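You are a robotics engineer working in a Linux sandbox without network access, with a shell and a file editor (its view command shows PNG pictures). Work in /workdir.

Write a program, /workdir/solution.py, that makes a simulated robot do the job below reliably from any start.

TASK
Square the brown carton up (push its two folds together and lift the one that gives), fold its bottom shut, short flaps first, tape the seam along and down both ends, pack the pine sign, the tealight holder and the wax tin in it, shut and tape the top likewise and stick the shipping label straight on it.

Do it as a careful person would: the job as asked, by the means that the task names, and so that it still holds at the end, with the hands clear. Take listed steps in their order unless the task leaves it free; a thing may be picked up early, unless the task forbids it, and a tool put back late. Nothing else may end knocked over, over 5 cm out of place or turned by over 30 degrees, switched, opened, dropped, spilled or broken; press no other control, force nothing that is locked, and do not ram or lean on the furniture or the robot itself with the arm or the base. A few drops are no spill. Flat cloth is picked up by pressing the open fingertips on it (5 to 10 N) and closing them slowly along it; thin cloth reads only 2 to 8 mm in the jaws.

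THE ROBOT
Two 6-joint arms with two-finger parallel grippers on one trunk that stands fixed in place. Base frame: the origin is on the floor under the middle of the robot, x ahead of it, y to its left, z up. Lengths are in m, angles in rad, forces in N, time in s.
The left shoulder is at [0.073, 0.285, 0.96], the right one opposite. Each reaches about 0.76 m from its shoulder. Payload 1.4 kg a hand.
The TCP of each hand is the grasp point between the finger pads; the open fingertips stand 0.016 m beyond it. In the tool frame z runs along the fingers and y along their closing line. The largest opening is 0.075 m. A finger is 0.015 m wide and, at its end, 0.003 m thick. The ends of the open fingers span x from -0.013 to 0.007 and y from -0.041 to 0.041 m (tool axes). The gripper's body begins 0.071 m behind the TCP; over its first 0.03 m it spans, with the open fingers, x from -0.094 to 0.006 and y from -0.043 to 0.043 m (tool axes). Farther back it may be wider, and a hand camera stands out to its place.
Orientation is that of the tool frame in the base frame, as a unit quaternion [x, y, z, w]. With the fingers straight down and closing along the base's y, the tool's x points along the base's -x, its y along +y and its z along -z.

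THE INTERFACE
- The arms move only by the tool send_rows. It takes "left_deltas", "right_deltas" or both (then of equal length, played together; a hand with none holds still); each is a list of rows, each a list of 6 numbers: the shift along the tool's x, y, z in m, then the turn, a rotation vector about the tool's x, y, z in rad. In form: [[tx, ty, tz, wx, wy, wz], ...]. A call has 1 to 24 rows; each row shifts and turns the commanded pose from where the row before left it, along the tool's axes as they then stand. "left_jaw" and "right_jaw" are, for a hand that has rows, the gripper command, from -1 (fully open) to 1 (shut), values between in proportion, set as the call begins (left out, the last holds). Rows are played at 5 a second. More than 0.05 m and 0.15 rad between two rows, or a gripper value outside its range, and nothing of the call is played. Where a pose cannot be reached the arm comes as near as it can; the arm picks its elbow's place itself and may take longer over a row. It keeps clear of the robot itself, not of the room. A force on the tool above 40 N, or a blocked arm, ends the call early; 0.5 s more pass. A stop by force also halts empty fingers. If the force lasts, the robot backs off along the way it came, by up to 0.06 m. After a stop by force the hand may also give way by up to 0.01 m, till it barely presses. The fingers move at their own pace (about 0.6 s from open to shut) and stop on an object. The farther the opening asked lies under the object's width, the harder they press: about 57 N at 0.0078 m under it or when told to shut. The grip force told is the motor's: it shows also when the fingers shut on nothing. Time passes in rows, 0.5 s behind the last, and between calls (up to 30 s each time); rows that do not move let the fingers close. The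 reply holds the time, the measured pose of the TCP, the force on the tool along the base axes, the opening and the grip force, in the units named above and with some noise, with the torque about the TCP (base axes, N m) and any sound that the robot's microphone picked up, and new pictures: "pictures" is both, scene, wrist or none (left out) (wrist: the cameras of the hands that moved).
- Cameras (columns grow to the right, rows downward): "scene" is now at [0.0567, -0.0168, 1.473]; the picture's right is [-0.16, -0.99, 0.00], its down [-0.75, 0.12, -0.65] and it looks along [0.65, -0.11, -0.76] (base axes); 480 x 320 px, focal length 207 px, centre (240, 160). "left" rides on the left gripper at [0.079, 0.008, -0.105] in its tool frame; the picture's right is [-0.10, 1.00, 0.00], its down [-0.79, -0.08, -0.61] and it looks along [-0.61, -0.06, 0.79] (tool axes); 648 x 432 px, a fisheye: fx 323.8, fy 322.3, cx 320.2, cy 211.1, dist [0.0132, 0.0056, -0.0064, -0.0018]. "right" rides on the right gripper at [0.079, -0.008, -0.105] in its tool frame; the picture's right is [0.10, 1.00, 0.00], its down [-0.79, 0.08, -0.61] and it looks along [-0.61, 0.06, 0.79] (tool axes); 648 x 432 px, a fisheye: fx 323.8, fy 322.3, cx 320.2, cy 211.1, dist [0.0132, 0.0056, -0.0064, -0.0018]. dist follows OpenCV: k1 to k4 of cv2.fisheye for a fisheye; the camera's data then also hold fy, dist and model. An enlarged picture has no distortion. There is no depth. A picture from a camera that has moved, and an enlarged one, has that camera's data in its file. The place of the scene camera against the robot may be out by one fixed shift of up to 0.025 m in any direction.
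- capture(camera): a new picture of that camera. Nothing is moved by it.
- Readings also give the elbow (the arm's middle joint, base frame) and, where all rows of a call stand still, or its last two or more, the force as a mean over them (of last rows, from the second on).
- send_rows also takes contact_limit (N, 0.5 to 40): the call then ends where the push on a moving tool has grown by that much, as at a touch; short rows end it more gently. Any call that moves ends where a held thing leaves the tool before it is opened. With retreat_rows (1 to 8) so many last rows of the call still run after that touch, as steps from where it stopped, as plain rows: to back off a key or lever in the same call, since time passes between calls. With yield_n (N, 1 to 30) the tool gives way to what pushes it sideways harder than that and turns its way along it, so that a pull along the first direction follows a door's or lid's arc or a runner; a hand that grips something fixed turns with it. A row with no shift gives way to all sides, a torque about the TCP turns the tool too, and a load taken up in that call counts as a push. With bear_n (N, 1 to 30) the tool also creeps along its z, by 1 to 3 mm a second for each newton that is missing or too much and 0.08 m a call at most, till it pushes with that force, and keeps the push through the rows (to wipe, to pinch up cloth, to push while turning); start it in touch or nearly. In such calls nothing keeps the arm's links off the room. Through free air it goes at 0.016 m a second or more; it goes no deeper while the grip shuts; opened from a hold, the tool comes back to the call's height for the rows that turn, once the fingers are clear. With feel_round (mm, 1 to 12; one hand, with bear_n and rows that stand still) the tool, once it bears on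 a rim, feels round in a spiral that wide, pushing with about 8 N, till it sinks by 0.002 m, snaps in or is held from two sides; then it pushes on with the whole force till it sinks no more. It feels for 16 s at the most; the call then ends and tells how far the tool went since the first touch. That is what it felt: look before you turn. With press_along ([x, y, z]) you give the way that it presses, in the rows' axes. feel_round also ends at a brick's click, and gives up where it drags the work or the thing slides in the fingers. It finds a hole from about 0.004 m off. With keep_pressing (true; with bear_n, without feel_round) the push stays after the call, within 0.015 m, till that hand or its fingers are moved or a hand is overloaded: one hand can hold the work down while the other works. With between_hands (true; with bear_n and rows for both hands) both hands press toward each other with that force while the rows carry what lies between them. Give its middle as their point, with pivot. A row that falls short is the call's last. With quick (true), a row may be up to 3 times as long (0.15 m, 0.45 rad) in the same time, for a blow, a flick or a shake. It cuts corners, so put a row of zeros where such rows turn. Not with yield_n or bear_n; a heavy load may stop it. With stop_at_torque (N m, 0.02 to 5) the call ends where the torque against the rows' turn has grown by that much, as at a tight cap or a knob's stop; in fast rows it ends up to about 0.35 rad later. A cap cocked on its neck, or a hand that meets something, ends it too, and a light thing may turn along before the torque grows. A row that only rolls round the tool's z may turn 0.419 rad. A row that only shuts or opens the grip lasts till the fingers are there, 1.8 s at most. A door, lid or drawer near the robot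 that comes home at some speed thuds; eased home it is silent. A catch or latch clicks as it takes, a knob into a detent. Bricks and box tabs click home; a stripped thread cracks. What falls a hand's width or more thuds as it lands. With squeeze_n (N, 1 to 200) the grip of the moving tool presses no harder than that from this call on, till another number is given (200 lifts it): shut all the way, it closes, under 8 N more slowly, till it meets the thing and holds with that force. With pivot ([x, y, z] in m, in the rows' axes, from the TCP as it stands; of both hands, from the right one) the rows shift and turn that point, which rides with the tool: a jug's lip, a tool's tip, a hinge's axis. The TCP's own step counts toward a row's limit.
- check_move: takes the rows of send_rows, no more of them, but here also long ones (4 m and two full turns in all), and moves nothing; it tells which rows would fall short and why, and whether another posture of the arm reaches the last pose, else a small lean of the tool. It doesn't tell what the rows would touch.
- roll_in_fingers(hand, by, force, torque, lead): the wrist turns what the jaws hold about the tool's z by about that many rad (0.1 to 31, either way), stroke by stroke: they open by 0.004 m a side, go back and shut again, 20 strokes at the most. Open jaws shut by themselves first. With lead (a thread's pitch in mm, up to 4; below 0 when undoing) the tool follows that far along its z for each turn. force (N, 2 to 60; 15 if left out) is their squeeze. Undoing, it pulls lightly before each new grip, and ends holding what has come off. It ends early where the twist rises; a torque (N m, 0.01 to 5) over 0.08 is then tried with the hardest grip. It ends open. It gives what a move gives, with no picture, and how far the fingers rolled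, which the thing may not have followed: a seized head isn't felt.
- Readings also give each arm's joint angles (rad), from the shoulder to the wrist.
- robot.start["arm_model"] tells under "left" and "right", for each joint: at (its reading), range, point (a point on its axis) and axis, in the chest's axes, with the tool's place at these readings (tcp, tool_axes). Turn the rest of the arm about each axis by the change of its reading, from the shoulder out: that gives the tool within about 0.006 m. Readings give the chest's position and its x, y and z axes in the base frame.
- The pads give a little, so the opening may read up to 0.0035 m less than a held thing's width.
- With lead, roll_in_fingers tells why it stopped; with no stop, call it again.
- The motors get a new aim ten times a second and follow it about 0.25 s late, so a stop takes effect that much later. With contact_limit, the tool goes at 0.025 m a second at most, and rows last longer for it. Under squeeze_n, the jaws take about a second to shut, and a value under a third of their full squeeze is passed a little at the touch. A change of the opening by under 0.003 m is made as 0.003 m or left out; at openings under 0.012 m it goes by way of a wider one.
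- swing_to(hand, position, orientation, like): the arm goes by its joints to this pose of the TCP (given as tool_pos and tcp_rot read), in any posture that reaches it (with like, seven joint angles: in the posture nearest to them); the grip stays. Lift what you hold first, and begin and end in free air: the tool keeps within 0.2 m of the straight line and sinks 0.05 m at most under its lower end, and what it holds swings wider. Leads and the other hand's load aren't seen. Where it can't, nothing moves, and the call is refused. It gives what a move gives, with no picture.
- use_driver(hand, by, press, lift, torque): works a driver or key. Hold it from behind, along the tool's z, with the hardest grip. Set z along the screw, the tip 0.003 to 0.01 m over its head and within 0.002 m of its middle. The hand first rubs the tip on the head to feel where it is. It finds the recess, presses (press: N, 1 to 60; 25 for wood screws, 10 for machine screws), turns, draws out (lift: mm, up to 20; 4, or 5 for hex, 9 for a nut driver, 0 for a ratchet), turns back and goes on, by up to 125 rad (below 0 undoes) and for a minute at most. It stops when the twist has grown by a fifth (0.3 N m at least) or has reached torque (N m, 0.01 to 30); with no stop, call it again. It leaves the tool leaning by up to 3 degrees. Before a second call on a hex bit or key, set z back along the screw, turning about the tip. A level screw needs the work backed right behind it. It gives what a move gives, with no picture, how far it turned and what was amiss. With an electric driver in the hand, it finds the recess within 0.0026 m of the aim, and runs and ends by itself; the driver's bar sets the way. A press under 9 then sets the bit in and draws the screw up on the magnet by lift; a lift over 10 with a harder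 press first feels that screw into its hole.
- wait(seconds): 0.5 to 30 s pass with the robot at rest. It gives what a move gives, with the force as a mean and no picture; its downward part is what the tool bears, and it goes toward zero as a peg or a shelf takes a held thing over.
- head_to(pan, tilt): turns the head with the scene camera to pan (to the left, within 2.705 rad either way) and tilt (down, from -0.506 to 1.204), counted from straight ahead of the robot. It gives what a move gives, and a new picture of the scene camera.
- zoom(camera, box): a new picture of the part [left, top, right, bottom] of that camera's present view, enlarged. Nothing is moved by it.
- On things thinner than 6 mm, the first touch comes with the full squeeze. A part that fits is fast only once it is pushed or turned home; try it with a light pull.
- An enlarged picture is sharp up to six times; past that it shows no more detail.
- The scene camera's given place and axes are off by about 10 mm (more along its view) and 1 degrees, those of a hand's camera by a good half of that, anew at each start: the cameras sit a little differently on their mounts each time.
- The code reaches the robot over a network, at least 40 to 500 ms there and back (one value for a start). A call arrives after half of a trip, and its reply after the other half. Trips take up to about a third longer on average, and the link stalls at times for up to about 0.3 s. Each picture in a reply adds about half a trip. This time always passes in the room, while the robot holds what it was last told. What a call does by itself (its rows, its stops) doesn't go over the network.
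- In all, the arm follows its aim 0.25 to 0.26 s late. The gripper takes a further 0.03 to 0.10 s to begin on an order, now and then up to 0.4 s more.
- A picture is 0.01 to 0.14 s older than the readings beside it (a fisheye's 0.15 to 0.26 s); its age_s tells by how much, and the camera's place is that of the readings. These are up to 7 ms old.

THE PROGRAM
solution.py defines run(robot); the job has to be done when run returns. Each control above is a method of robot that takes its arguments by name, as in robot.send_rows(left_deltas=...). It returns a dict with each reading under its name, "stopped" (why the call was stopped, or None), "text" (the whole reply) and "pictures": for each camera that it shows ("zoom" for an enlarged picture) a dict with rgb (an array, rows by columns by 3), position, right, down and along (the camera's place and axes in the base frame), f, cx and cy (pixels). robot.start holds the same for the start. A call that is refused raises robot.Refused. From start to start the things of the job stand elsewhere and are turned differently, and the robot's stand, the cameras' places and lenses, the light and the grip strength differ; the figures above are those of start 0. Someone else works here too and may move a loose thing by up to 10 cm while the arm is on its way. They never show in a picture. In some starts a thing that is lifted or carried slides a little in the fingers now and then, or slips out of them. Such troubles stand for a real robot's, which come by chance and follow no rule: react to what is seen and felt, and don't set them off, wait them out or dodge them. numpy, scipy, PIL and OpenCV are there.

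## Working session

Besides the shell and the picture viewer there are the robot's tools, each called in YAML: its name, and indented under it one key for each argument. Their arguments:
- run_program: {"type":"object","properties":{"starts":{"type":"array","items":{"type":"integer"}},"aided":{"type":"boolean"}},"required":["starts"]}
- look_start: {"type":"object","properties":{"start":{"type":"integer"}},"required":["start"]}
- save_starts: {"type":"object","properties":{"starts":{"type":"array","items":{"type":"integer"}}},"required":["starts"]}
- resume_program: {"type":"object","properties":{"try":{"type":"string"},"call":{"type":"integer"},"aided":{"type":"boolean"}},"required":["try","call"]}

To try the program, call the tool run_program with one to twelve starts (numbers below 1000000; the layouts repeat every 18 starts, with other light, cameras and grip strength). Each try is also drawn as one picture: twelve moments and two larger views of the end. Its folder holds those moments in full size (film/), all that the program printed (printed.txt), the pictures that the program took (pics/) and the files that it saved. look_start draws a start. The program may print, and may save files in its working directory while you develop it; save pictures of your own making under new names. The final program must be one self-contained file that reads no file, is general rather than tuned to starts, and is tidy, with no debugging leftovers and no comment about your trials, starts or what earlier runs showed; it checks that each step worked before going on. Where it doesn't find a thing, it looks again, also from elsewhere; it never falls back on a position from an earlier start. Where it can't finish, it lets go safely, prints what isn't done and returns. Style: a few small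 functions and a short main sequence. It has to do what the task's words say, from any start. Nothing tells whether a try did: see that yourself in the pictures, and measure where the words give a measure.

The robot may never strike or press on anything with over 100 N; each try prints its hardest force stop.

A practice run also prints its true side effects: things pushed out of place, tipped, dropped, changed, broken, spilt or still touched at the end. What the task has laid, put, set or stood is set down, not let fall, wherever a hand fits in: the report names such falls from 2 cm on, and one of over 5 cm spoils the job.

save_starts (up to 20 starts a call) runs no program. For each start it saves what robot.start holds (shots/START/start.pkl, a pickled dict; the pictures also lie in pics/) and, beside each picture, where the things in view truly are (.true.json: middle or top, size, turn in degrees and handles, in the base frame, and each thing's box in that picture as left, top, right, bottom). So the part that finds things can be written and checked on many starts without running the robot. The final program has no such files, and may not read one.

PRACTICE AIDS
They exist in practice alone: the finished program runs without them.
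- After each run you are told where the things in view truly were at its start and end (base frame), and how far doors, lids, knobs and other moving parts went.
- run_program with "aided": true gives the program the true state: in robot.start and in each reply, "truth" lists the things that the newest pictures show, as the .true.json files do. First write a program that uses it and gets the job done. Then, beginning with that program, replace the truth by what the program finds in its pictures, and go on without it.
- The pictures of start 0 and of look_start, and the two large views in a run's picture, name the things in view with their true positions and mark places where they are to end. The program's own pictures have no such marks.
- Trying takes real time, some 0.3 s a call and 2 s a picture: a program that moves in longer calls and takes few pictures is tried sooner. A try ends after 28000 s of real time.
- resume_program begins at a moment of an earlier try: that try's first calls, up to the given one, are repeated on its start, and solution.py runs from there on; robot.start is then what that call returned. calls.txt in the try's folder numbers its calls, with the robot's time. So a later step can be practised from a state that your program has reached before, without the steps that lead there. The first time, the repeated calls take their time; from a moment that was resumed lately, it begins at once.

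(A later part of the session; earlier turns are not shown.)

```bash
cd /workdir && cat src/h_tape.py
```

```text
# ---------------------------------------------------------------- the tape gun

CARRY_HOLDS = [handle_hold(1, *how) for how in ((75, 0.215, 0), (85, 0.219, 0.003), (95, 0.228, 0.008), (105, 0.24, 0.011))]
WORK_HOLD = handle_hold(-1, 75, 0.195, 0)


def hold_room(arms, hold, *guns):
    return min(0.02, arms.room(['gun', 'black board'], 0.06, left=[hold.pose(gun).back(by) for gun in guns for by in (0, 0.08)]))


def pick_gun(arms, eyes, hold):
    """Lift the gun; gives the hold as it has come out."""
    arms.arm['left'].take()
    gun = approach(arms, eyes.gun, lambda gun: dict(left=hold.pose(gun).back(0.07)), opening=0.06)
    arms.move(step=0.012, rest=1, left=hold.pose(gun))
    hold = hold._replace(at=hold.at - max(0, arms.held_up('left') - 0.002) * hold.axes[:, 2])  # DEV log(arms, 'pick held up %.0f' % (1000 * arms.held_up('left')))
    arms.move(rest=4, opening=0, left=hold.pose(gun))
    expect(0.012 < arms.gap('left') < 0.035, 'the handle is not between the fingers')
    arms.arm['left'].take(*hold.load(), hold.pose(gun))
    arms.things.pop('gun')
    arms.move(step=0.012, left=hold.pose(gun).moved(0.03 * UP))
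    return hold


def put_gun(arms, eyes, hold, gun):
    arms.set_down('left', hold.pose(gun), 0.06)
    eyes.foresee_gun(gun)


def move_gun(arms, eyes, to):
    """Lay the gun at one of its places on its board."""
    place = eyes.gun_places[to]
    for _ in range(3):
        gun = eyes.gun()
        if norm(gun.block().middle - place.block().middle) < 0.025 and gun.axes[:, 0] @ place.axes[:, 0] > cos(12):
            return
        hold = max(CARRY_HOLDS, key=lambda hold: hold_room(arms, hold, gun, place))
        put_gun(arms, eyes, pick_gun(arms, eyes, hold), place)
        arms.park('left')
    raise Trouble('the tape gun is not in its place')


def gun_stand(arms):
    """Where the gun waits between jobs: across the free end of its board, so that both holds reach it."""
    board, feeder = arms.things['black board'], arms.things['feeder']

    def lying(yaw, ahead, aside):
        return lying_gun([*(board.middle + board.axes @ [ahead, aside, 0])[:2], yaw])

    def room(*place):
        gun = lying(*place)
        body = gun.roller + GUN_BALLS[:, :3] @ gun.axes.T
        return min(hold_room(arms, CARRY_HOLDS[0], gun), hold_room(arms, WORK_HOLD, gun), (feeder.gap(body) - GUN_BALLS[:, 3]).min() - 0.004)

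    return lying(*best(room, (-80, -90, -70, -100), (-0.085, -0.065, -0.045), (0.09, 0.065, 0.04, 0.01)))


def roller_at(box, hold, along, height, lean, push=0.0, press=0.0):
    """The gun upright in the seam's plane, its handle leaning toward the left end."""
    nose, way = -cos(lean) * UP - sin(lean) * box.along, cos(lean) * box.along - sin(lean) * UP
    gun = Gun(box.top + along * box.along + height * UP, np.column_stack([nose, -way, np.cross(way, nose)]))
    return hold.pose(gun, push * box.along - press * UP)


def sight_gun(arms, eyes, hold):
    """Measure how the gun really sits in the hand."""
    tcp, axes = arms.reading('left')
    gun = eyes.held_gun(hold.gun(tcp, axes))
    hold = Hold(axes.T @ (gun.roller - tcp), axes.T @ gun.axes)
    arms.arm['left'].take(*hold.load(), arms.arm['left'].origin)
    return hold


def tack(arms, box, hold):
    """A short strip across the middle of the seam keeps the flaps shut while the right hand makes way.
    Tells whether the tape was heard to unroll."""
    def roller(along, *how):
        return roller_at(box, hold, along, *how)

    for press in (7, 10, 13):
        arms.move(step=0.012, rest=2, left=roller(0, 0.028, 25))
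        arms.trim('left')
        arms.move(step=0.005, rest=1, left=[roller(0, 0.008, 25), roller(0, ROLLER - 0.004, 25, 0, press)])
        arms.heard.clear()
        arms.move(step=0.01, rest=1, left=roller(0.075, ROLLER - 0.004, 25, 0, press))
        unrolled = 'rip' in arms.heard
        arms.move(step=0.012, left=[roller(0.075, ROLLER, 25), roller(0.075, 0.08, 25), roller(0.09, 0.12, 25)])
        if unrolled:
            return True
    return False


def steady(box, across, force=0.0, height=0.0):
    """The right fingertips on the shut flaps: beside the seam with the hand leaning out of the gun's way, or on the seam."""
    along, bearing, pitch = (np.interp(across, [0, 0.055], ends) for ends in ([-0.06, -0.04], [50, 40], [46, 35]))
    axes = frame(box.axes @ [-cos(pitch) * sin(bearing), cos(pitch) * cos(bearing), -sin(pitch)], UP)
    return Pose(box.top + along * box.along + across * box.across + height * UP, axes, -force * UP, np.array([-0.011, 0, 0.015]))


def run_strip(arms, eyes, hold):
    """One strip up the right end, along the seam and down the left end, cut off on the blade.
    Tells whether the tape was heard to unroll on both ends."""
    box, end, tail = eyes.box, HALF_LENGTH + CARD + ROLLER, 0.055

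    def roll(*places, step=0.006, rest=1, trim=()):
        arms.heard.clear()
        arms.move(step=step, rest=rest, left=[roller_at(box, hold, *place) for place in places])
        arms.trim('left', box.across, *trim)
        return arms.heard.copy()

    def take_hold(push):
        roll((-end - 0.012, -tail + 0.003, 8), (-end - 0.002, -tail + 0.004, 6), trim=[UP])
        roll((-end, -tail + 0.005, 6, push), rest=2)
        if 'rip' in roll((-end, -0.022, 6, 5)):
            return True
        roll((-end - 0.012, -0.025, 8))

    roll((-end - 0.025, 0.05, 15), (-end - 0.025, -tail + 0.003, 12), step=0.025, trim=(UP, box.along))
    expect(any(take_hold(push) for push in (6, 7.5, 9)), 'the tape does not take hold')
    early = roll((-end, -0.002, 7, 5), trim=[UP])
    early |= roll((-end, 0.004, 8, 3), (-end + 0.002, ROLLER, 10, 1), trim=[UP])
    early |= roll((-end + 0.012, ROLLER + 0.003, 14), (-end + 0.024, ROLLER + 0.002, 18), trim=[box.along])
    arms.arm['left'].bias = arms.arm['left'].bias * [1, 1, 0]
    for along, lean in ((-0.085, 20), (-0.03, 31), (0.03, 42), (0.085, 50)):
        early |= roll((along, ROLLER, lean, 0, 7), step=0.01, trim=[box.along])
    arms.move(step=0.012, right=[steady(box, 0.055), steady(box, 0.055, 0, 0.035), steady(box, 0, 0, 0.035)])
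    box = eyes.carton()
    arms.reach(right=steady(box, 0, 0, 0.015))
    arms.move(step=0.008, right=[steady(box, 0), steady(box, 0, 14)])
    early |= roll((end - 0.02, ROLLER, 54, 0, 5), (end - 0.012, ROLLER, 58), trim=[box.along])
    early |= roll((end - 0.002, ROLLER / 2, 61), (end, -0.008, 63), (end, -0.02, 63), trim=[UP])
    late = roll((end, -0.022, 63, -5), (end, -0.037, 63, -6), trim=[UP])
    early |= late
    late |= roll((end, -tail, 63, -6), trim=[UP])
    down_the_end = 'rip' in late and arms.lag('left')[2] > -0.02
    roll((end, -tail, 28, -4), step=0.008)
    roll((0.16, -0.03, 25), (0.17, 0.06, 20), step=0.012)
    return down_the_end and 'snap' not in early


def seal(arms, eyes):
    """Fold the long flaps shut and tape them."""
    if eyes.carton().taped:
        slide(arms, eyes, eyes.site, taping_yaw(eyes.site) - 2)
        arms.park()
    else:
        shut_long_flaps(arms, eyes)
    hold = pick_gun(arms, eyes, WORK_HOLD)
    arms.move(left=arms.aim('left').moved(0.08 * UP))
    box = eyes.carton()
    arms.travel(left=roller_at(box, hold, 0.03, 0.05, 25))
    hold = sight_gun(arms, eyes, hold)
    if not box.taped:
        expect(tack(arms, box, hold), 'the tape does not take hold')
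        arms.withdraw('right')
        expect(eyes.carton().flaps[NEAR] > 68, 'the tack does not hold')
        eyes.or_else = []
        box = eyes.carton(skew=90, flaps=SHUT, taped=True)
    expect(abs(box.yaw - taping_yaw(eyes.site)) < 14, 'the carton has turned')
    arms.travel(right=steady(box, 0.055, 0, 0.03), opening=0)
    arms.move(step=0.008, rest=1, right=[steady(box, 0.055), steady(box, 0.055, 14)])
    arms.move(rest=2, left=roller_at(box, hold, -0.06, 0.05, 15))
    hold = sight_gun(arms, eyes, hold)
    whole = run_strip(arms, eyes, hold)  # DEV print('STRIP', whole)
    arms.withdraw('right')
    put_gun(arms, eyes, hold, eyes.gun_places['stand'])
    arms.park()  # DEV eyes.carton(); ends(arms, eyes)
    expect(whole, 'the strip is not whole')
```

```bash
cd /workdir && cat src/g_flaps.py && cat src/y_flow.py src/z_main.py
```

```text
# ---------------------------------------------------------------- the flaps


def taping_yaw(site):
    """The carton is taped turned to the right so that the arms pass each other: the more so, the farther right it stands."""
    return np.interp(site[1], [-0.04, 0.02], [-32, -27.5])


def on_flap(box, flap, angle, reach, out=0.0):
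    """A point on a flap's outer face with the flap folded in by angle, the way to its free edge, and its normal."""
    side = 1 if flap in (NEAR, RIGHT_END) else -1
    if flap in (NEAR, FAR):
        inward, hinge = side * box.across, LONG_HINGE * UP - side * HALF_WIDTH * box.across
    else:
        inward, hinge = side * yawed(box.skew - 90) @ box.along, SHORT_HINGE * UP - side * HALF_LENGTH * box.along
    edgeward, normal = cos(angle) * UP + sin(angle) * inward, sin(angle) * UP - cos(angle) * inward
    return box.middle + hinge - CARD / 2 * inward + reach * edgeward + (0.002 + out) * normal, edgeward, normal


def ease_short_flaps(arms, eyes, foot, bends):
    """Pinch both short flaps, bring the carton to a place by them, lean it over if it is askew, and bend their
    stiff creases outward: pushed in unbent, they would fold the carton flat again."""
    def pinch(hand, box, angle, height=0.0):
        point, edgeward, normal = on_flap(box, LEFT_END if hand == 'left' else RIGHT_END, angle, 0.047, -0.002)
        across = SIDE[hand] * np.cross(normal, edgeward)
        edgeward = cos(max(angle, 0)) * edgeward + sin(max(angle, 0)) * normal
        return Pose(point + height * edgeward, frame(sin(ahead) * across - cos(ahead) * edgeward, -across))

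    def hands(box, angle=None, height=0.0):
        return {hand: pinch(hand, box, box.flaps[flap] if angle is None else angle, height) for hand, flap in (('left', LEFT_END), ('right', RIGHT_END))}

    ahead = np.interp(max(eyes.carton().foot[0], foot[0]), [0.33, 0.45], [18, 35])
    box = approach(arms, eyes.carton_place, lambda box: hands(box, None, 0.055), opening=0.05)
    arms.reach(**hands(box))
    arms.grip(left=0, right=0)
    expect(all(0.0005 < arms.gap(hand) < 0.008 for hand in SIDE), 'a short flap is not between the fingers')
    way = [box._replace(foot=box.foot + k * (foot - box.foot), yaw=(1 - k) * box.yaw, skew=box.skew + k * (90 - box.skew)) for k in (0.33, 0.67, 1)]
    arms.move(step=0.012, **in_step(*map(hands, way)))
    if box.skew < 86:
        for leans, rest in (((14, 28, 42, 55), 6), ((42, 28, 14, 0), 0)):
            arms.move(step=0.008, rest=rest, **in_step(*(hands(way[-1]._replace(yaw=-lean / 2, skew=90 + lean)) for lean in leans)))
    arms.move(step=0.006, rest=2, **in_step(*(hands(way[-1], angle, -0.004) for angle in np.linspace(0, bends[0], 5))))
    arms.move(step=0.008, rest=1, **in_step(*(hands(way[-1], angle) for angle in np.linspace(*bends, 5))))
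    arms.grip(left=0.03, right=0.03)
    arms.move(step=0.015, **hands(way[-1], bends[1], 0.06))
    eyes.foresee(foot=foot, yaw=0, skew=90, flaps=(*box.flaps[:2], min(bends[1], 0), min(bends[1], 0)))


def ease_bottom(arms, eyes):
    ease_short_flaps(arms, eyes, eyes.site, (-45, -6))


def fold_short_flaps(arms, eyes):
    """Bend both short flaps right down into the carton, so that they stay down when let go.
    The first push is brisk and made with spread fingers, so that the carton does not slip out sideways."""
    def finger(hand, box, angle, force=0.0, out=0.0):
        point, _, normal = on_flap(box, LEFT_END if hand == 'left' else RIGHT_END, angle, np.interp(angle, [0, 60, 150], [0.062, 0.055, 0.045]), out)
        tilt = np.interp(angle, [0, 60, 90, 135, 150, 180], [29, 41, 50, 58, 64, 89])
        return touching(point, normal, leaning(hand, box._replace(yaw=box.yaw + box.skew - 90), tilt, 90), force)

    def hands(box, *how):
        return {hand: finger(hand, box, *how) for hand in SIDE}

    for enough in (88, 86, 76, 70):
        box = eyes.carton()
        start = min(box.flaps[LEFT_END], box.flaps[RIGHT_END])
        if start > enough:
            return
        if abs(box.skew - 90) > 6 and max(box.flaps) < 30:
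            arms.withdraw(*SIDE, by=0.06)
            arms.park()
            ease_bottom(arms, eyes)
            continue
        start = min(start, 45)
        box = approach(arms, eyes.carton_place, lambda box: hands(box, start, 0, 0.025), opening=0.06)
        arms.reach(**hands(box, start, 0, 0.004))
        eyes.or_else = [box]
        box = box._replace(yaw=box.yaw + (box.skew - 90) / 2, skew=90)
        arms.move(step=0.045, **in_step(hands(box, (start + 62) / 2, 2.4), hands(box, 62, 4.5)))
        arms.move(step=0.01, opening=0, **in_step(*(hands(box, a, 3) for a in range(75, 151, 15))))
        for hand in SIDE:
            arms.move(step=0.01, rest=2, **{hand: [finger(hand, box, a, 4) for a in (165, 178)]})
            arms.move(step=0.012, **{hand: [finger(hand, box, a, 3) for a in (165, 150)]})
        arms.move(step=0.015, **in_step(*(hands(box, a) for a in (135, 120, 105, 90, 75)), hands(box, 45, 0, 0.035)))
        eyes.foresee(yaw=box.yaw, skew=90, flaps=(0, 0, 97, 97))
    raise Trouble('the short flaps do not stay down')


def on_seam(hand, box, along, across, force=0.0, height=0.0, toward=90):
    point = box.top + along * box.along + across * box.across + height * UP
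    return Pose(point, leaning(hand, box, 45, toward), -force * UP, np.array([0.003, 0, 0.016]))


def tow(arms, eyes, foot, yaw):
    """Pinch the standing carton's far flap and slide the carton by it to a place."""
    def pinch(box, force=ZERO, lift=0.0):
        point = on_flap(box, FAR, angle, 0.058 + lift, -0.002)[0] - 0.045 * box.along
        return Pose(point, turn(box.along, -angle) @ leaning('right', box, tilt, 90), force, ZERO)

    arms.park()
    angle, tilt = eyes.carton().flaps[FAR], np.interp(max(eyes.box.foot[0], foot[0]), [0.37, 0.45], [42, 28])
    held = box = approach(arms, eyes.carton_place, lambda box: dict(right=pinch(box, lift=0.045)), opening=0.05)
    arms.reach(right=pinch(box))
    arms.grip(right=0)
    expect(0.0005 < arms.gap('right') < 0.008, 'the far flap is not between the fingers')
    for _ in range(3):
        held = held._replace(foot=held.foot + foot - box.foot, yaw=held.yaw + yaw - box.yaw)
        arms.move(step=0.012, rest=1, right=pinch(held, -2 * UP))
        box = eyes.carton(stiff=True, foot=foot, yaw=yaw)
        if norm(box.foot - foot) < 0.01 and abs(box.yaw - yaw) < 3:
            break
    arms.move(rest=3, opening=0.03, right=pinch(held))
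    arms.move(step=0.015, right=pinch(held, lift=0.055))


def creasing(box, flap, done=0.0, share=0.0, out=0.0, height=0.0):
    """One hand on a long flap that is folded by the fraction done. The other props the light carton against it:
    the right one by the springy far flap, the left one at the near wall."""
    def finger(hand, point, toward, force):
        return Pose(point + height * UP, leaning(hand, box, 42, toward), force, np.array([0, 0, 0.016]))

    def bending(hand, flap, bend):
        angle = box.flaps[flap] + bend
        point, _, normal = on_flap(box, flap, angle, np.interp(angle, [0, 45], [0.06, 0.054]), out + 0.004 * cos(angle) ** 2)
        return finger(hand, point, 45 + angle / 4 if hand == 'left' else 88, -share * min(bend / 5, 7) * normal)

    bend = done * (90 - box.flaps[flap])
    if flap == NEAR:
        return dict(left=bending('left', NEAR, bend), right=bending('right', FAR, np.interp(done, [0, 0.4, 0.57, 1], [0, 33, 30, 8])))
    right = bending('right', FAR, bend)
    return dict(left=finger('left', on_flap(box, NEAR, 0, -0.014, out + 0.002)[0], 65, right.force * [-1, -1, 0]), right=right)


def crease_long_flap(arms, eyes, flap):
    """Fold a long flap right down; it springs back half way."""
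    box = approach(arms, eyes.carton_place, lambda box: creasing(box, flap, 0, 0, 0.025, 0.04), opening=0)
    arms.move(step=0.015, **creasing(box, flap, 0, 0, 0.025))
    arms.reach(**creasing(box, flap, 0, 0, 0.004))
    eyes.or_else = [box]
    arms.move(step=0.02, rest=3, **in_step(*(creasing(box, flap, done, 1) for done in (0.13, 0.26, 0.4, 0.57, 0.72, 0.86, 1))))
    box = box._replace(flaps=(50, 50 if flap == FAR else box.flaps[FAR], *box.flaps[2:]))
    arms.move(step=0.012, **in_step(creasing(box, flap, 0, 0, 0.002), creasing(box, flap, 0, 0, 0.025, 0.03)))
    eyes.foresee(flaps=box.flaps)


def shut_long_flaps(arms, eyes):
    """Crease the long flaps, and hold them shut with the right hand, one finger on each, near the carton's end."""
    def fingers(box, *how):
        return on_seam('right', box, -0.072, 0, *how)

    yaw = taping_yaw(eyes.site)
    for _ in range(9):
        box = eyes.carton()
        bring, slack = (tow, 1) if box.flaps[FAR] < 30 else (shift, 1.4)
        if norm(box.foot - eyes.site) > 0.025 * slack or not -7 * slack < box.yaw - yaw < 6:
            bring(arms, eyes, eyes.site, yaw + 2)
        elif min(box.flaps[:2]) < 41:
            crease_long_flap(arms, eyes, NEAR if box.flaps[NEAR] < 41 else FAR)
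        else:
            arms.park('left')
            box = approach(arms, eyes.carton_place, lambda box: dict(right=fingers(box, 0, 0.075)), opening=0.072)
            arms.reach(right=fingers(box, 0, 0.05))
            arms.move(step=0.008, right=[fingers(box, 2, 0.03), fingers(box, 8, 0.016)])
            arms.move(step=0.008, rest=1, opening=0.044, right=fingers(box, 13))
            arms.trim('right', box.across, box.along)
            arms.move(rest=2, right=fingers(box, 13.5))
            return expect(min(eyes.carton(flaps=SHUT).flaps[:2]) > 75, 'the long flaps are not shut')
    raise Trouble('the long flaps are not creased')




# ---------------------------------------------------------------- the job


def look_round(arms, eyes):
    arms.park()
    eyes.survey()
    eyes.gauge_arms()
    eyes.take_stock()
    eyes.site = choose_site(arms, eyes.box)
    eyes.gun_places = dict(home=eyes.lying_gun, stand=gun_stand(arms))
    for name in GOODS:
        eyes.good(name)


STEPS = [('finding the things', look_round),
         ('laying the tape gun aside', move_gun, 'stand'),
         ('squaring the carton up', square_up),
         ('standing it bottom up', turn_to, BOTTOM_UP),
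         ('easing the short bottom flaps', ease_bottom),
         ('folding the short bottom flaps', fold_short_flaps),
         ('shutting and taping the bottom', seal),
         ('turning the carton upright', turn_to, UPRIGHT),
         ('opening it wide', open_up),
         *((f'packing the {name}', pack, name) for name in GOODS),
         ('folding the short top flaps', fold_short_flaps),
         ('shutting and taping the top', seal),
         ('putting the tape gun back', move_gun, 'home'),
         ('laying the label on', put_label),
         ('rubbing the label on', rub_label)]
TRIES = 4


def let_go(arms, eyes):
    """Ease off, put back what is carried and take both hands out of the way."""
    for hand, arm in arms.arm.items():
        arm.bias = ZERO
        if arm.origin is not None and arms.gap(hand) < 0.01:
            arm.take()
    arms.things['carton'] = eyes.box.block()._replace(half=eyes.box.block().half + 0.02)
    pinching = {hand: 0.03 for hand, arm in arms.arm.items() if arm.origin is None and arm.opening < 0.0005 < arms.gap(hand)}
    with contextlib.suppress(Trouble):
        arms.move(rest=3, opening=pinching, **{hand: Pose(arms.where(hand, TIP), arms.reading(hand)[1]) for hand in SIDE})
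    for hand, arm in arms.arm.items():
        for _ in range(4):
            with contextlib.suppress(Trouble):
                arms.withdraw(hand)
            if arms.things['carton'].gap(arms.where(hand)) > 0.02:
                break
        if arm.origin is not None:
            arms.move(step=0.015, **{hand: arms.aim(hand).moved(0.06 * UP)})
            arms.set_down(hand, arm.origin, 0.075)
    arms.park()


def attempt(arms, eyes, title, step, *what):
    """Do a step; after trouble, let go, look at everything anew and try it again. Tells whether it is done."""
    for count in range(TRIES):
        try:
            if count:
                let_go(arms, eyes)
                eyes.take_stock()
            step(arms, eyes, *what)
            eyes.or_else = []
            return True
        except (Trouble, arms.robot.Refused) as trouble:
            print(f'Trouble {title}: {trouble}')  # DEV troubled(arms, eyes, title, trouble)
    return False


def give_up(arms, eyes):
    """Let go of everything, and put the tape gun back if that can be done."""
    for step, *what in ((let_go,), (move_gun, 'home'))[:2 if eyes.gun_places else 1]:
        with contextlib.suppress(Trouble, arms.robot.Refused):
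            step(arms, eyes, *what)


def run(robot):
    arms = Arms(robot)
    eyes = Eyes(robot, arms)
    for index, step in enumerate(STEPS):
        if not attempt(arms, eyes, *step):
            give_up(arms, eyes)
            print('Not done: ' + '; '.join(title for title, *_ in STEPS[index:]) + '.')
            return
    print('The carton is packed, taped and labelled.')
```

```bash
cd /workdir && cat src/b_arms.py && cat src/c_things.py
```

```text
# ---------------------------------------------------------------- the arms

LOW = np.array([-2.5, -1.536, 0.3, -1.536, -1.536, -2.059])
HIGH = np.array([2.5, 2.059, 3.054, 1.536, 1.536, 2.059])
EASY_LOW = np.where(np.arange(6) == 2, 0.8, LOW)  # a straighter elbow makes the joints' friction read as a large force
DRAG = np.array([0.005, 0.016, 0.019, 0.02, 0.018, 0.013])
STIFFNESS = np.array([80.0, 80, 80, 10, 10, 10])
PLATE = Block(np.array([-0.04, 0, 0.875]), np.eye(3), np.array([0.2, 0.42, 0.022]))
PALM = [(x, y, -0.085, 0.016) for x in (-0.08, -0.044, -0.008) for y in (-0.035, 0, 0.035)]
PALM += [(0.085, 0, -0.112, 0.022), (0.04, 0, -0.12, 0.01), (-0.044, 0, -0.11, 0.03), (-0.044, 0, -0.166, 0.03)]
FINGER = np.array([(-0.044, 0.034, -0.068, 0.014), (-0.032, 0.021, -0.046, 0.014), (-0.018, 0.008, -0.022, 0.011)])
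BODY_BALLS = 11 + len(PALM) + 2 * len(FINGER) + 2


# How far each arm's six joints and its shoulder are from what the robot takes them to be; see Eyes.gauge_arms.
AS_TOLD = np.zeros(9)
FAULTS = dict.fromkeys(SIDE, AS_TOLD)


def shoulder(hand, fault):
    return fault[6:] + [0.06, 0.3 * SIDE[hand], 0.96]


def chain(hand, q, fault=None):
    """The tool's place and axes, and points along the arm, for the motors' angles q."""
    fault = FAULTS[hand] if fault is None else fault
    yaw, lift, elbow, pitch, side, roll = np.moveaxis(q + fault[:6], -1, 0)[..., None]
    out = np.cos(yaw) * AHEAD + np.sin(yaw) * LEFT

    def ray(angle):
        return np.cos(angle) * out + np.sin(angle) * UP

    fore = np.pi / 2 - lift - elbow
    points = [shoulder(hand, fault) + 0.02 * out]
    for length, angle in ((0.264, fore + elbow), (0.06, fore + np.pi / 2), (0.245, fore), (0.074, fore - pitch)):
        points.append(points[-1] + length * ray(angle))
    z = np.cos(side) * ray(fore - pitch) + np.sin(side) * np.cross(UP, out)
    under = ray(fore - pitch - np.pi / 2)
    x = np.cos(roll) * under + np.sin(roll) * np.cross(z, under)
    return points[-1] + 0.044 * x + 0.1662 * z, np.stack([x, np.cross(z, x), z], -1), points


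def solve(hand, tcp, axes, fault=None):
    """The motors' angles for a pose, and by how much the tightest joint keeps within its range."""
    fault = FAULTS[hand] if fault is None else fault
    x, z = axes[..., 0], axes[..., 2]
    w = tcp - 0.1662 * z - 0.044 * x - shoulder(hand, fault)
    out = unit(w * [1, 1, 0])
    side = np.arcsin(np.clip((z * np.cross(UP, out)).sum(-1), -1, 1))
    dip = np.arctan2(-z[..., 2], (z * out).sum(-1))
    r, h = norm(w[..., :2]) - 0.02 - 0.074 * np.cos(dip), w[..., 2] + 0.074 * np.sin(dip)
    a, b, d = 0.264, np.hypot(0.245, 0.06), np.hypot(r, h)
    upper = np.arctan2(h, r) + np.arccos(np.clip((a * a + d * d - b * b) / (2 * a * d), -1, 1))
    fore = np.arctan2(h - a * np.sin(upper), r - a * np.cos(upper)) - np.arctan2(0.06, 0.245)
    under = -np.sin(dip)[..., None] * out - np.cos(dip)[..., None] * UP
    roll = np.arctan2((x * np.cross(z, under)).sum(-1), (x * under).sum(-1))
    q = np.stack([np.arctan2(w[..., 1], w[..., 0]), np.pi / 2 - upper, upper - fore, dip + fore, side, roll], -1) - fault[:6]
    return q, np.minimum(np.minimum(q - LOW, HIGH - q).min(-1), 10 * (a + b - d))


def joints(hand, poses):
    return solve(hand, np.array([p.tcp for p in poses]), np.array([p.axes for p in poses]))


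def jacobian(hand, q, at):
    tcp, axes, _ = chain(hand, q + 1e-4 * np.eye(7, 6))
    points = tcp + axes @ at
    return (points[:6] - points[6]) / 1e-4


def sag(hand, q):
    """How far the joints hang below their motors, by their play and under the arm's weight."""
    tcp, axes, (root, elbow, bend, wrist, knuckle) = chain(hand, q + 1e-4 * np.eye(7, 6))
    energy = (7.4 * (root + elbow) + 4.9 * (bend + wrist) + 3.9 * (wrist + knuckle) + 7.8 * (tcp + axes @ [-0.035, 0, -0.105])) @ UP
    torque = (energy[6] - energy[:6]) / 1e-4
    return 0.06 * torque / STIFFNESS + 0.004 * np.tanh(torque / 0.1)


def balls(hand, q, opening=0.0, held=(), fault=None):
    """Balls (x, y, z, radius) that fill the arm, the hand and what it holds, all but the fingertips."""
    tcp, axes, (root, elbow, bend, wrist, knuckle) = chain(hand, q, fault)
    fingers = [(FINGER + [0, opening / 2, 0, 0]) * [1, k, 1, 1] for k in (-1, 1)]
    tool = np.vstack([PALM, *fingers, np.reshape(held, (-1, 4))])
    links = [(root, elbow, k, 0.042) for k in (0.4, 0.7, 1)] + [(bend, wrist, k / 6, 0.037) for k in range(7)]
    links += [(wrist, knuckle, 0.6, 0.042)]
    middles = np.concatenate([np.stack([a + k * (b - a) for a, b, k, _ in links], -2),
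                              tcp[..., None, :] + tool[:, :3] @ np.swapaxes(axes, -1, -2)], -2)
    radii = np.broadcast_to([link[3] for link in links] + list(tool[:, 3]), middles.shape[:-1])
    return np.concatenate([middles, radii[..., None]], -1)


def apart(a, b):
    a, b = a[..., :, None, :], b[..., None, :, :]
    return (norm(a[..., :3] - b[..., :3]) - a[..., 3] - b[..., 3]).min((-1, -2))


class Arm:
    """One soft arm. It is led ahead of its joints' friction and bent by the force that is wanted."""

    def __init__(self, name, q):
        self.name = name
        self.opening = 0.075
        self.take()
        self.restart(q)

    def pose(self, q):
        return chain(self.name, q + sag(self.name, q))[:2]

    def restart(self, q, sure=False):
        tcp, axes = self.pose(q)
        self.command, self.aim, self.sure = chain(self.name, q, AS_TOLD)[:2], Pose(tcp + axes @ TIP, axes), sure
        self.lead, self.bias = np.zeros(6), ZERO

    def take(self, held=(), weight=0.0, weight_at=ZERO, origin=None):
        """Note the load, as balls in the tool's axes, and the pose in which it was taken."""
        self.held, self.weight, self.weight_at, self.origin = held, weight, weight_at, origin

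    def balls(self, q):
        tips = [(-0.003, k * self.opening / 2, 0.008, 0.01) for k in (-1, 1)]
        return balls(self.name, q, self.opening, [*tips, *self.held])

    def row(self, aim):
        """Step the command toward aim, and give that step as a row."""
        before, q = joints(self.name, [self.aim, aim])[0]
        self.aim, self.lead = aim, np.clip(self.lead + 8 * (q - before), -DRAG, DRAG)
        torque = jacobian(self.name, q, aim.at) @ aim.force + self.weight * jacobian(self.name, q, self.weight_at) @ UP
        q = solve(self.name, aim.tcp + self.bias, aim.axes)[0] - sag(self.name, q) + self.lead + torque / STIFFNESS
        tcp, axes, _ = chain(self.name, np.clip(q, LOW + 0.02, HIGH - 0.02), AS_TOLD)
        p, R = self.command
        shift, spin = R.T @ (tcp - p), Rot.from_matrix(R.T @ axes).as_rotvec()
        k = 1 / max(1, norm(shift) / 0.049, norm(spin) / 0.148)
        self.command = p + k * R @ shift, R @ Rot.from_rotvec(k * spin).as_matrix()
        return [float(k * v) for v in (*shift, *spin)]


def of_hand(value, hand):
    return value.get(hand) if isinstance(value, dict) else value


def between(a, b, k):
    start = a.tcp + a.axes @ b.at
    spin = Rot.from_matrix(a.axes.T @ b.axes).as_rotvec()
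    return Pose(start + k * (b.point - start), a.axes @ Rot.from_rotvec(k * spin).as_matrix(),
                a.force + k * (b.force - a.force), b.at)


def row_count(a, b, step):
    shift = norm(a.tcp + a.axes @ b.at - b.point) / step
    spin = Rot.from_matrix(a.axes.T @ b.axes).magnitude() / min(0.13, 0.06 + 3 * step)
    return int(np.ceil(max(1, shift, spin, norm(b.force - a.force) / 2.5) - 1e-6))


class Arms:
    """Both arms, the newest readings, and the things that the arms have to keep clear of."""

    def __init__(self, robot):
        self.robot, self.reply, self.things, self.heard = robot, robot.start, {}, set()
        self.arm = {hand: Arm(hand, self.angles(hand)) for hand in SIDE}
        self.chance = np.random.default_rng(0)

    def angles(self, hand):
        return solve(hand, np.array(self.reply[hand + '_tool_pos']), Rot.from_quat(self.reply[hand + '_tcp_rot']).as_matrix(), AS_TOLD)[0]

    def reading(self, hand):
        return self.arm[hand].pose(self.angles(hand))

    def aim(self, hand):
        return self.arm[hand].aim

    def where(self, hand, at=None):
        tcp, axes = self.reading(hand)
        return tcp + axes @ (self.aim(hand).at if at is None else at)

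    def lag(self, hand):
        return self.aim(hand).point - self.where(hand)

    def held_up(self, hand):
        return (self.where(hand, ZERO) - self.aim(hand).tcp)[2]

    def span(self):
        return norm(self.where('left') - self.where('right'))

    def gap(self, hand):
        return self.reply[hand + '_finger_gap']

    def body(self, hand):
        return self.arm[hand].balls(self.angles(hand))

    def move(self, step=0.03, rest=0, opening=None, **ways):
        """Lead each named hand through its pose or list of poses; two hands keep in step."""
        ways, aims = {h: [self.aim(h)] + ([w] if isinstance(w, Pose) else list(w)) for h, w in ways.items()}, []
        for i in range(1, min(map(len, ways.values()))):
            count = max(row_count(w[i - 1], w[i], step) for w in ways.values())
            aims += [{hand: between(w[i - 1], w[i], (k + 1) / count) for hand, w in ways.items()} for k in range(count)]
        aims += aims[-1:] * rest
        jaws = {hand: of_hand(opening, hand) for hand in ways if of_hand(opening, hand) is not None}
        for hand, width in jaws.items():
            self.arm[hand].opening = width
        while aims:
            aims = aims[self.play(aims[:24], jaws):]

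    def play(self, aims, jaws):
        """Send one row for each of the aims, and tell how many were played. That open fingers lose touch is no trouble."""
        arms = [self.arm[hand] for hand in aims[0]]
        self.reply = self.robot.send_rows(**{arm.name + '_deltas': [arm.row(aim[arm.name]) for aim in aims] for arm in arms},
                                          **{hand + '_jaw': 1 - width / 0.0375 for hand, width in jaws.items()})
        self.heard.update(re.findall(r'\w+', ' '.join(re.findall(r'^heard.*', self.reply['text'], re.M))))
        short = re.findall(r'(\w+) hand out of reach.*?: row ([\d, ]+).*?short by ([\d.]+)', self.reply['text'])
        if not self.reply['stopped'] and all(len(rows.split()) * float(by) < 0.015 for _, rows, by in short):
            for hand, _, _ in short:
                self.arm[hand].sure = False
            return len(aims)
        lost = re.search(r'row (\d+) \((\w+) hand\): the held thing left', self.reply['stopped'] or '')
        if lost and lost[2] in SIDE and self.arm[lost[2]].opening > 0:
            for arm in arms:
                arm.command, arm.aim = chain(arm.name, self.angles(arm.name), AS_TOLD)[:2], aims[:int(lost[1])][-1][arm.name]
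            return int(lost[1])
        for arm in arms:
            arm.restart(self.angles(arm.name))
        raise Trouble('the arm was stopped: ' + (self.reply['stopped'] or 'out of reach'))

    def grip(self, **openings):
        self.move(rest=4, opening=openings, **{hand: self.aim(hand) for hand in openings})

    def trim(self, hand, *directions):
        """Make up for what the hand lags behind its aim, in all directions or in the given ones."""
        lag, arm = self.lag(hand), self.arm[hand]
        arm.bias = np.clip(arm.bias + 0.8 * (sum(d * (d @ lag) for d in directions) if directions else lag), -0.03, 0.03)

    def reach(self, step=0.012, **poses):
        """Move hands through free air to their poses, and make up for what they fall short."""
        self.move(step=step, rest=1, **poses)
        for _ in range(2):
            if max(norm(self.lag(hand)) for hand in poses) < 0.005:
                return
            for hand in poses:
                self.trim(hand)
            self.move(rest=2, **poses)

    def clearance(self, body, ignore=()):
        middles, radii = body[..., :3], body[..., 3]
        gaps = [thing.gap(middles) for name, thing in self.things.items() if name not in ignore]
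        gaps = np.min([middles[..., 2] - TABLE, PLATE.gap(middles), *gaps], 0) - radii
        return np.minimum(gaps.min(-1), apart(body[..., :2, :], body[..., 11:, :]))

    def room(self, ignore=(), opening=0.0, **ways):
        """How much room (m) the arms have in the tightest of these poses; a joint near its end counts as tight."""
        rooms, bodies = [], []
        for hand, poses in ways.items():
            q, margin = joints(hand, poses)
            width = of_hand(opening, hand)
            bodies.append(balls(hand, q, width, self.arm[hand].held))
            believed = balls(hand, q, width, fault=AS_TOLD)
            rooms += [margin.min() / 6, self.clearance(bodies[-1], ignore).min(), (PLATE.gap(believed[..., :3]) - believed[..., 3]).min()]
        return min(rooms + [apart(*bodies).min() + 0.01] if len(bodies) == 2 else rooms)

    def route(self, hand, goal, other, ignore):
        """Joint angles along a smooth way to goal that keeps clear of the things and of the other arm's way."""
        arm, t = self.arm[hand], np.linspace(0, 1, len(other))[:, None]
        a, b = np.clip(joints(hand, [arm.aim, goal])[0], LOW, HIGH)
        low = np.min([a, b, EASY_LOW], 0)

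        def way(bends):
            return np.clip(a + t * (b - a) + 3 * t * (1 - t) * ((1 - t) * bends[:, :1] + t * bends[:, 1:]), low, HIGH)

        def shortfall(bends):
            body = arm.balls(way(bends))
            gaps = np.minimum(self.clearance(body, ignore), apart(body[..., 5::2, :], other[..., 5::2, :]) - 0.015)
            need = np.minimum(gaps[0, 0] + 0.12 * t.T, gaps[0, -1] + 0.12 * (1 - t.T))
            return np.maximum(np.minimum(need, 0.03) - gaps, 0).max(1)

        raised = np.array([joints(hand, [pose.back(0.02).moved(by * UP) for pose in (arm.aim, goal)])[0] for by in (0.05, 0.12)])
        tries = np.concatenate([np.zeros((1, 2, 6)), raised - [(2 * a + b) / 3, (a + 2 * b) / 3]])
        for spread in (0.35, 0.35, 0.25, 0.25, 0.15, 0.15, 0.1, 0.1):
            best = tries[None, np.argmin(100 * shortfall(tries) + 0.2 * norm(tries).sum(1))]
            if shortfall(best)[0] < 0.002:
                break
            tries = np.concatenate([best, best + spread * self.chance.normal(size=(100, 2, 6))])
        return way(best)[0]

    def travel(self, opening=None, ignore=(), **goals):
        """Bring hands through free air to their goals, and settle them there."""
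        for hand in goals:
            self.arm[hand].opening = max(self.arm[hand].opening, of_hand(opening, hand) or 0)
            if not self.arm[hand].sure:
                self.resume(hand)
        bodies, ways = {hand: np.repeat(self.body(hand)[None], 17, 0) for hand in SIDE}, {}
        for hand, goal in goals.items():
            ways[hand] = self.route(hand, goal, bodies[OTHER[hand]], ignore)
            bodies[hand] = self.arm[hand].balls(ways[hand])
            self.arm[hand].bias = ZERO
        stride = max(np.abs(np.diff(q, axis=0)).max() for q in ways.values())
        every = max(k for k in (1, 2, 4) if k == 1 or k * stride < 0.12)
        for hand, q in ways.items():
            tcp, axes, _ = chain(hand, q[every:-1:every])
            ways[hand] = [Pose(p, R, ZERO, ZERO) for p, R in zip(tcp, axes)] + [goals[hand]]
        self.move(step=0.045, rest=1, opening=opening, **ways)
        for hand in goals:
            self.trim(hand)

    def resume(self, hand):
        """Tell the arm its pose anew, as the command is not known after a stop."""
        q = np.clip(self.angles(hand), LOW + 0.02, HIGH - 0.02)
        tcp, axes, _ = chain(hand, q, AS_TOLD)
        with contextlib.suppress(self.robot.Refused):
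            self.reply = self.robot.swing_to(hand=hand, position=tcp.tolist(), orientation=Rot.from_matrix(axes).as_quat().tolist())
            self.arm[hand].restart(q, sure=True)

    def withdraw(self, *hands, by=0.04):
        """Ease off, and draw the fingers back and up out of the work."""
        aims = {hand: self.aim(hand).pushing(ZERO) for hand in hands}
        self.move(step=0.015, **{hand: [aim, aim.back(by).moved(0.4 * by * UP)] for hand, aim in aims.items()})

    def set_down(self, hand, pose, opening):
        """Lower the load at a pose till it is borne, and let it go."""
        self.travel(**{hand: pose.moved(0.045 * UP)})
        for height in (0.022, 0.011, 0.002, -0.007):
            self.move(step=0.006, rest=1, **{hand: pose.moved(height * UP)})  # DEV log(self, 'down %.0f held up %.0f F%s' % (1000 * height, 1000 * self.held_up(hand), fmt(self.reply[hand + '_force'])))
            if self.held_up(hand) > 0.006:
                break
        pose = pose.moved((height + self.held_up(hand) - 0.002) * UP)
        self.arm[hand].take()
        self.move(**{hand: pose})
        self.grip(**{hand: opening})
        self.move(step=0.02, **{hand: pose.back(0.08)})

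    def park(self, *hands, aside=0.5):
        """Take hands up and aside, out of the head's view."""
        self.travel(**{h: Pose(np.array([0.22, aside * SIDE[h], 0.975]), down(np.interp(aside, [0.1, 0.5], [-45, 50]) * SIDE[h])) for h in hands or SIDE})


def down(yaw=0.0):
    """Fingers straight down, the hand's camera on the side that is nearest at yaw 0."""
    return yawed(yaw) @ np.diag([-1.0, 1, -1])


def in_step(*moments):
    return {hand: [moment[hand] for moment in moments] for hand in moments[0]}


def best(score, *choices):
    """The combination of choices that scores highest; of equals, the first."""
    return max(itertools.product(*choices), key=lambda c: score(*c))


# ---------------------------------------------------------------- the things

LYING, BOTTOM_UP, LYING_TAPED, UPRIGHT = range(4)
NEAR, FAR, LEFT_END, RIGHT_END = range(4)
HALF_LENGTH, HALF_WIDTH, LONG_HINGE, SHORT_HINGE, FLAP = 0.105, 0.075, 0.051, 0.047, 0.075
CARD, FLAT = 0.0035, 2
OPEN, SHUT = (0, 0, 0, 0), (90, 90, 90, 90)


class Carton(namedtuple('Carton', 'foot yaw turns skew flaps taped', defaults=(90, OPEN, False))):
    """foot: the middle of the side it rests on. turns: how often it has been tipped away from the robot; a fraction if it leans.
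    skew: the angle between its walls. flaps: how far the four flaps that point up are folded in; taped: whether for good."""

    @property
    def axes(self):
        return yawed(self.yaw)

    @property
    def across(self):
        return self.axes[:, 0]

    @property
    def along(self):
        return self.axes[:, 1]

    @property
    def tilt(self):
        return 90 * (self.turns - BOTTOM_UP)

    @property
    def middle(self):
        if self.turns == LYING:
            return self.foot + HALF_WIDTH * (sin(self.skew) * UP - cos(self.skew) * self.along) + CARD * UP
        if self.turns == UPRIGHT:
            return self.foot + 0.054 * UP
        return self.foot + ((LONG_HINGE + FLAP) * cos(self.tilt) + (HALF_WIDTH + CARD) * sin(self.tilt)) * UP

    @property
    def top(self):
        return self.middle + 0.053 * UP

    def fold(self, skew):
        """Where the fold that gives is, with the lying carton opened to skew."""
        return self.foot - (HALF_LENGTH + 0.15 * cos(skew)) * self.along + (0.15 * sin(skew) + CARD) * UP

    def faces(self):
        """Walls and flaps, each as a corner and two sides."""
        axis, along, side = (self.axes @ turn(LEFT, 90 * self.turns)).T
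        slant = sin(self.skew) * side - cos(self.skew) * along
        end = sin(self.skew) * along + cos(self.skew) * side
        sign = -1 if self.turns == UPRIGHT else 1
        walls = [(-sign * HALF_WIDTH * slant, 2 * HALF_LENGTH * along, -sign * side, LONG_HINGE),
                 (sign * HALF_WIDTH * slant, 2 * HALF_LENGTH * along, sign * side, LONG_HINGE),
                 (HALF_LENGTH * along, 2 * HALF_WIDTH * slant, end, SHORT_HINGE),
                 (-HALF_LENGTH * along, 2 * HALF_WIDTH * slant, -end, SHORT_HINGE)]
        bottom = self.flaps if self.turns == BOTTOM_UP else OPEN if self.turns == LYING else SHUT
        top = self.flaps if self.turns == UPRIGHT else OPEN
        faces = []
        for (middle, run, out, hinge), *angles in zip(walls, bottom, top):
            corner = self.middle + middle + 0.003 * out - run / 2
            faces.append((corner - hinge * axis, run, 2 * hinge * axis))
            faces += [(corner + k * hinge * axis + 0.015 * run, 0.97 * run, FLAP * (k * cos(a) * axis - sin(a) * out))
                      for k, a in zip((-1, 1), angles)]
        return np.array(faces)

    def corners(self):
        faces = self.faces()
        return np.vstack([faces[:, 0] + a * faces[:, 1] + b * faces[:, 2] for a in (0, 0.5, 1) for b in (0, 1)])

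    def block(self):
        corners = self.corners() @ self.axes
        return Block(self.axes @ (corners.max(0) + corners.min(0)) / 2, self.axes, np.ptp(corners, axis=0) / 2)


ROLLER = 0.012
ROLL = np.array([-0.109, 0.059, 0])
GUN_BALLS = [(x, 0.0335, 0, 0.016) for x in np.linspace(-0.165, -0.282, 5)] + [(-0.025, 0.018, 0, 0.026), (-0.06, 0.03, 0, 0.028)]
GUN_BALLS = np.array(GUN_BALLS + [(*(ROLL + 0.028 * yawed(a)[0]), 0.03) for a in range(0, 360, 60)])


class Gun(namedtuple('Gun', 'roller axes')):
    """The tape gun. Its x runs from the handle to the roller, its y toward the roll's side."""

    @property
    def hub(self):
        return self.roller + self.axes @ (ROLL + 0.026 * UP)

    def block(self):
        return Block(self.roller + self.axes @ [-0.1415, 0.0505, 0], self.axes, np.array([0.154, 0.063, 0.029]))


class Hold(namedtuple('Hold', 'at axes')):
    """The gun's roller and axes in the tool's axes."""

    def pose(self, gun, force=ZERO):
        return Pose(gun.roller, gun.axes @ self.axes.T, force, self.at)

    def gun(self, tcp, axes):
        return Gun(tcp + axes @ self.at, axes @ self.axes)

    def load(self):
        held = np.column_stack([self.at + GUN_BALLS[:, :3] @ self.axes.T, GUN_BALLS[:, 3]])
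        return held, 4.5, self.at + self.axes @ [-0.125, 0.045, 0]


def handle_hold(side, slant, behind, above):
    """A hold on the handle, with the hand's camera toward the roller (side -1) or away from it (side 1).
    A hand that slants over the roll has to hold farther behind and higher, to keep off it."""
    z, y = np.array([cos(slant), 0, -sin(slant)]), side * LEFT
    axes = np.array([np.cross(y, z), y, z])
    return Hold(-axes @ ([-behind, 0.0335, above] + 0.002 * z), axes)


GOODS = {'pine sign': (0.14, 0.05, 0.019), 'tealight holder': (0.052, 0.052, 0.04), 'wax tin': (0.056, 0.056, 0.028)}
LABEL = (0.114, 0.076, 0.0002)
```

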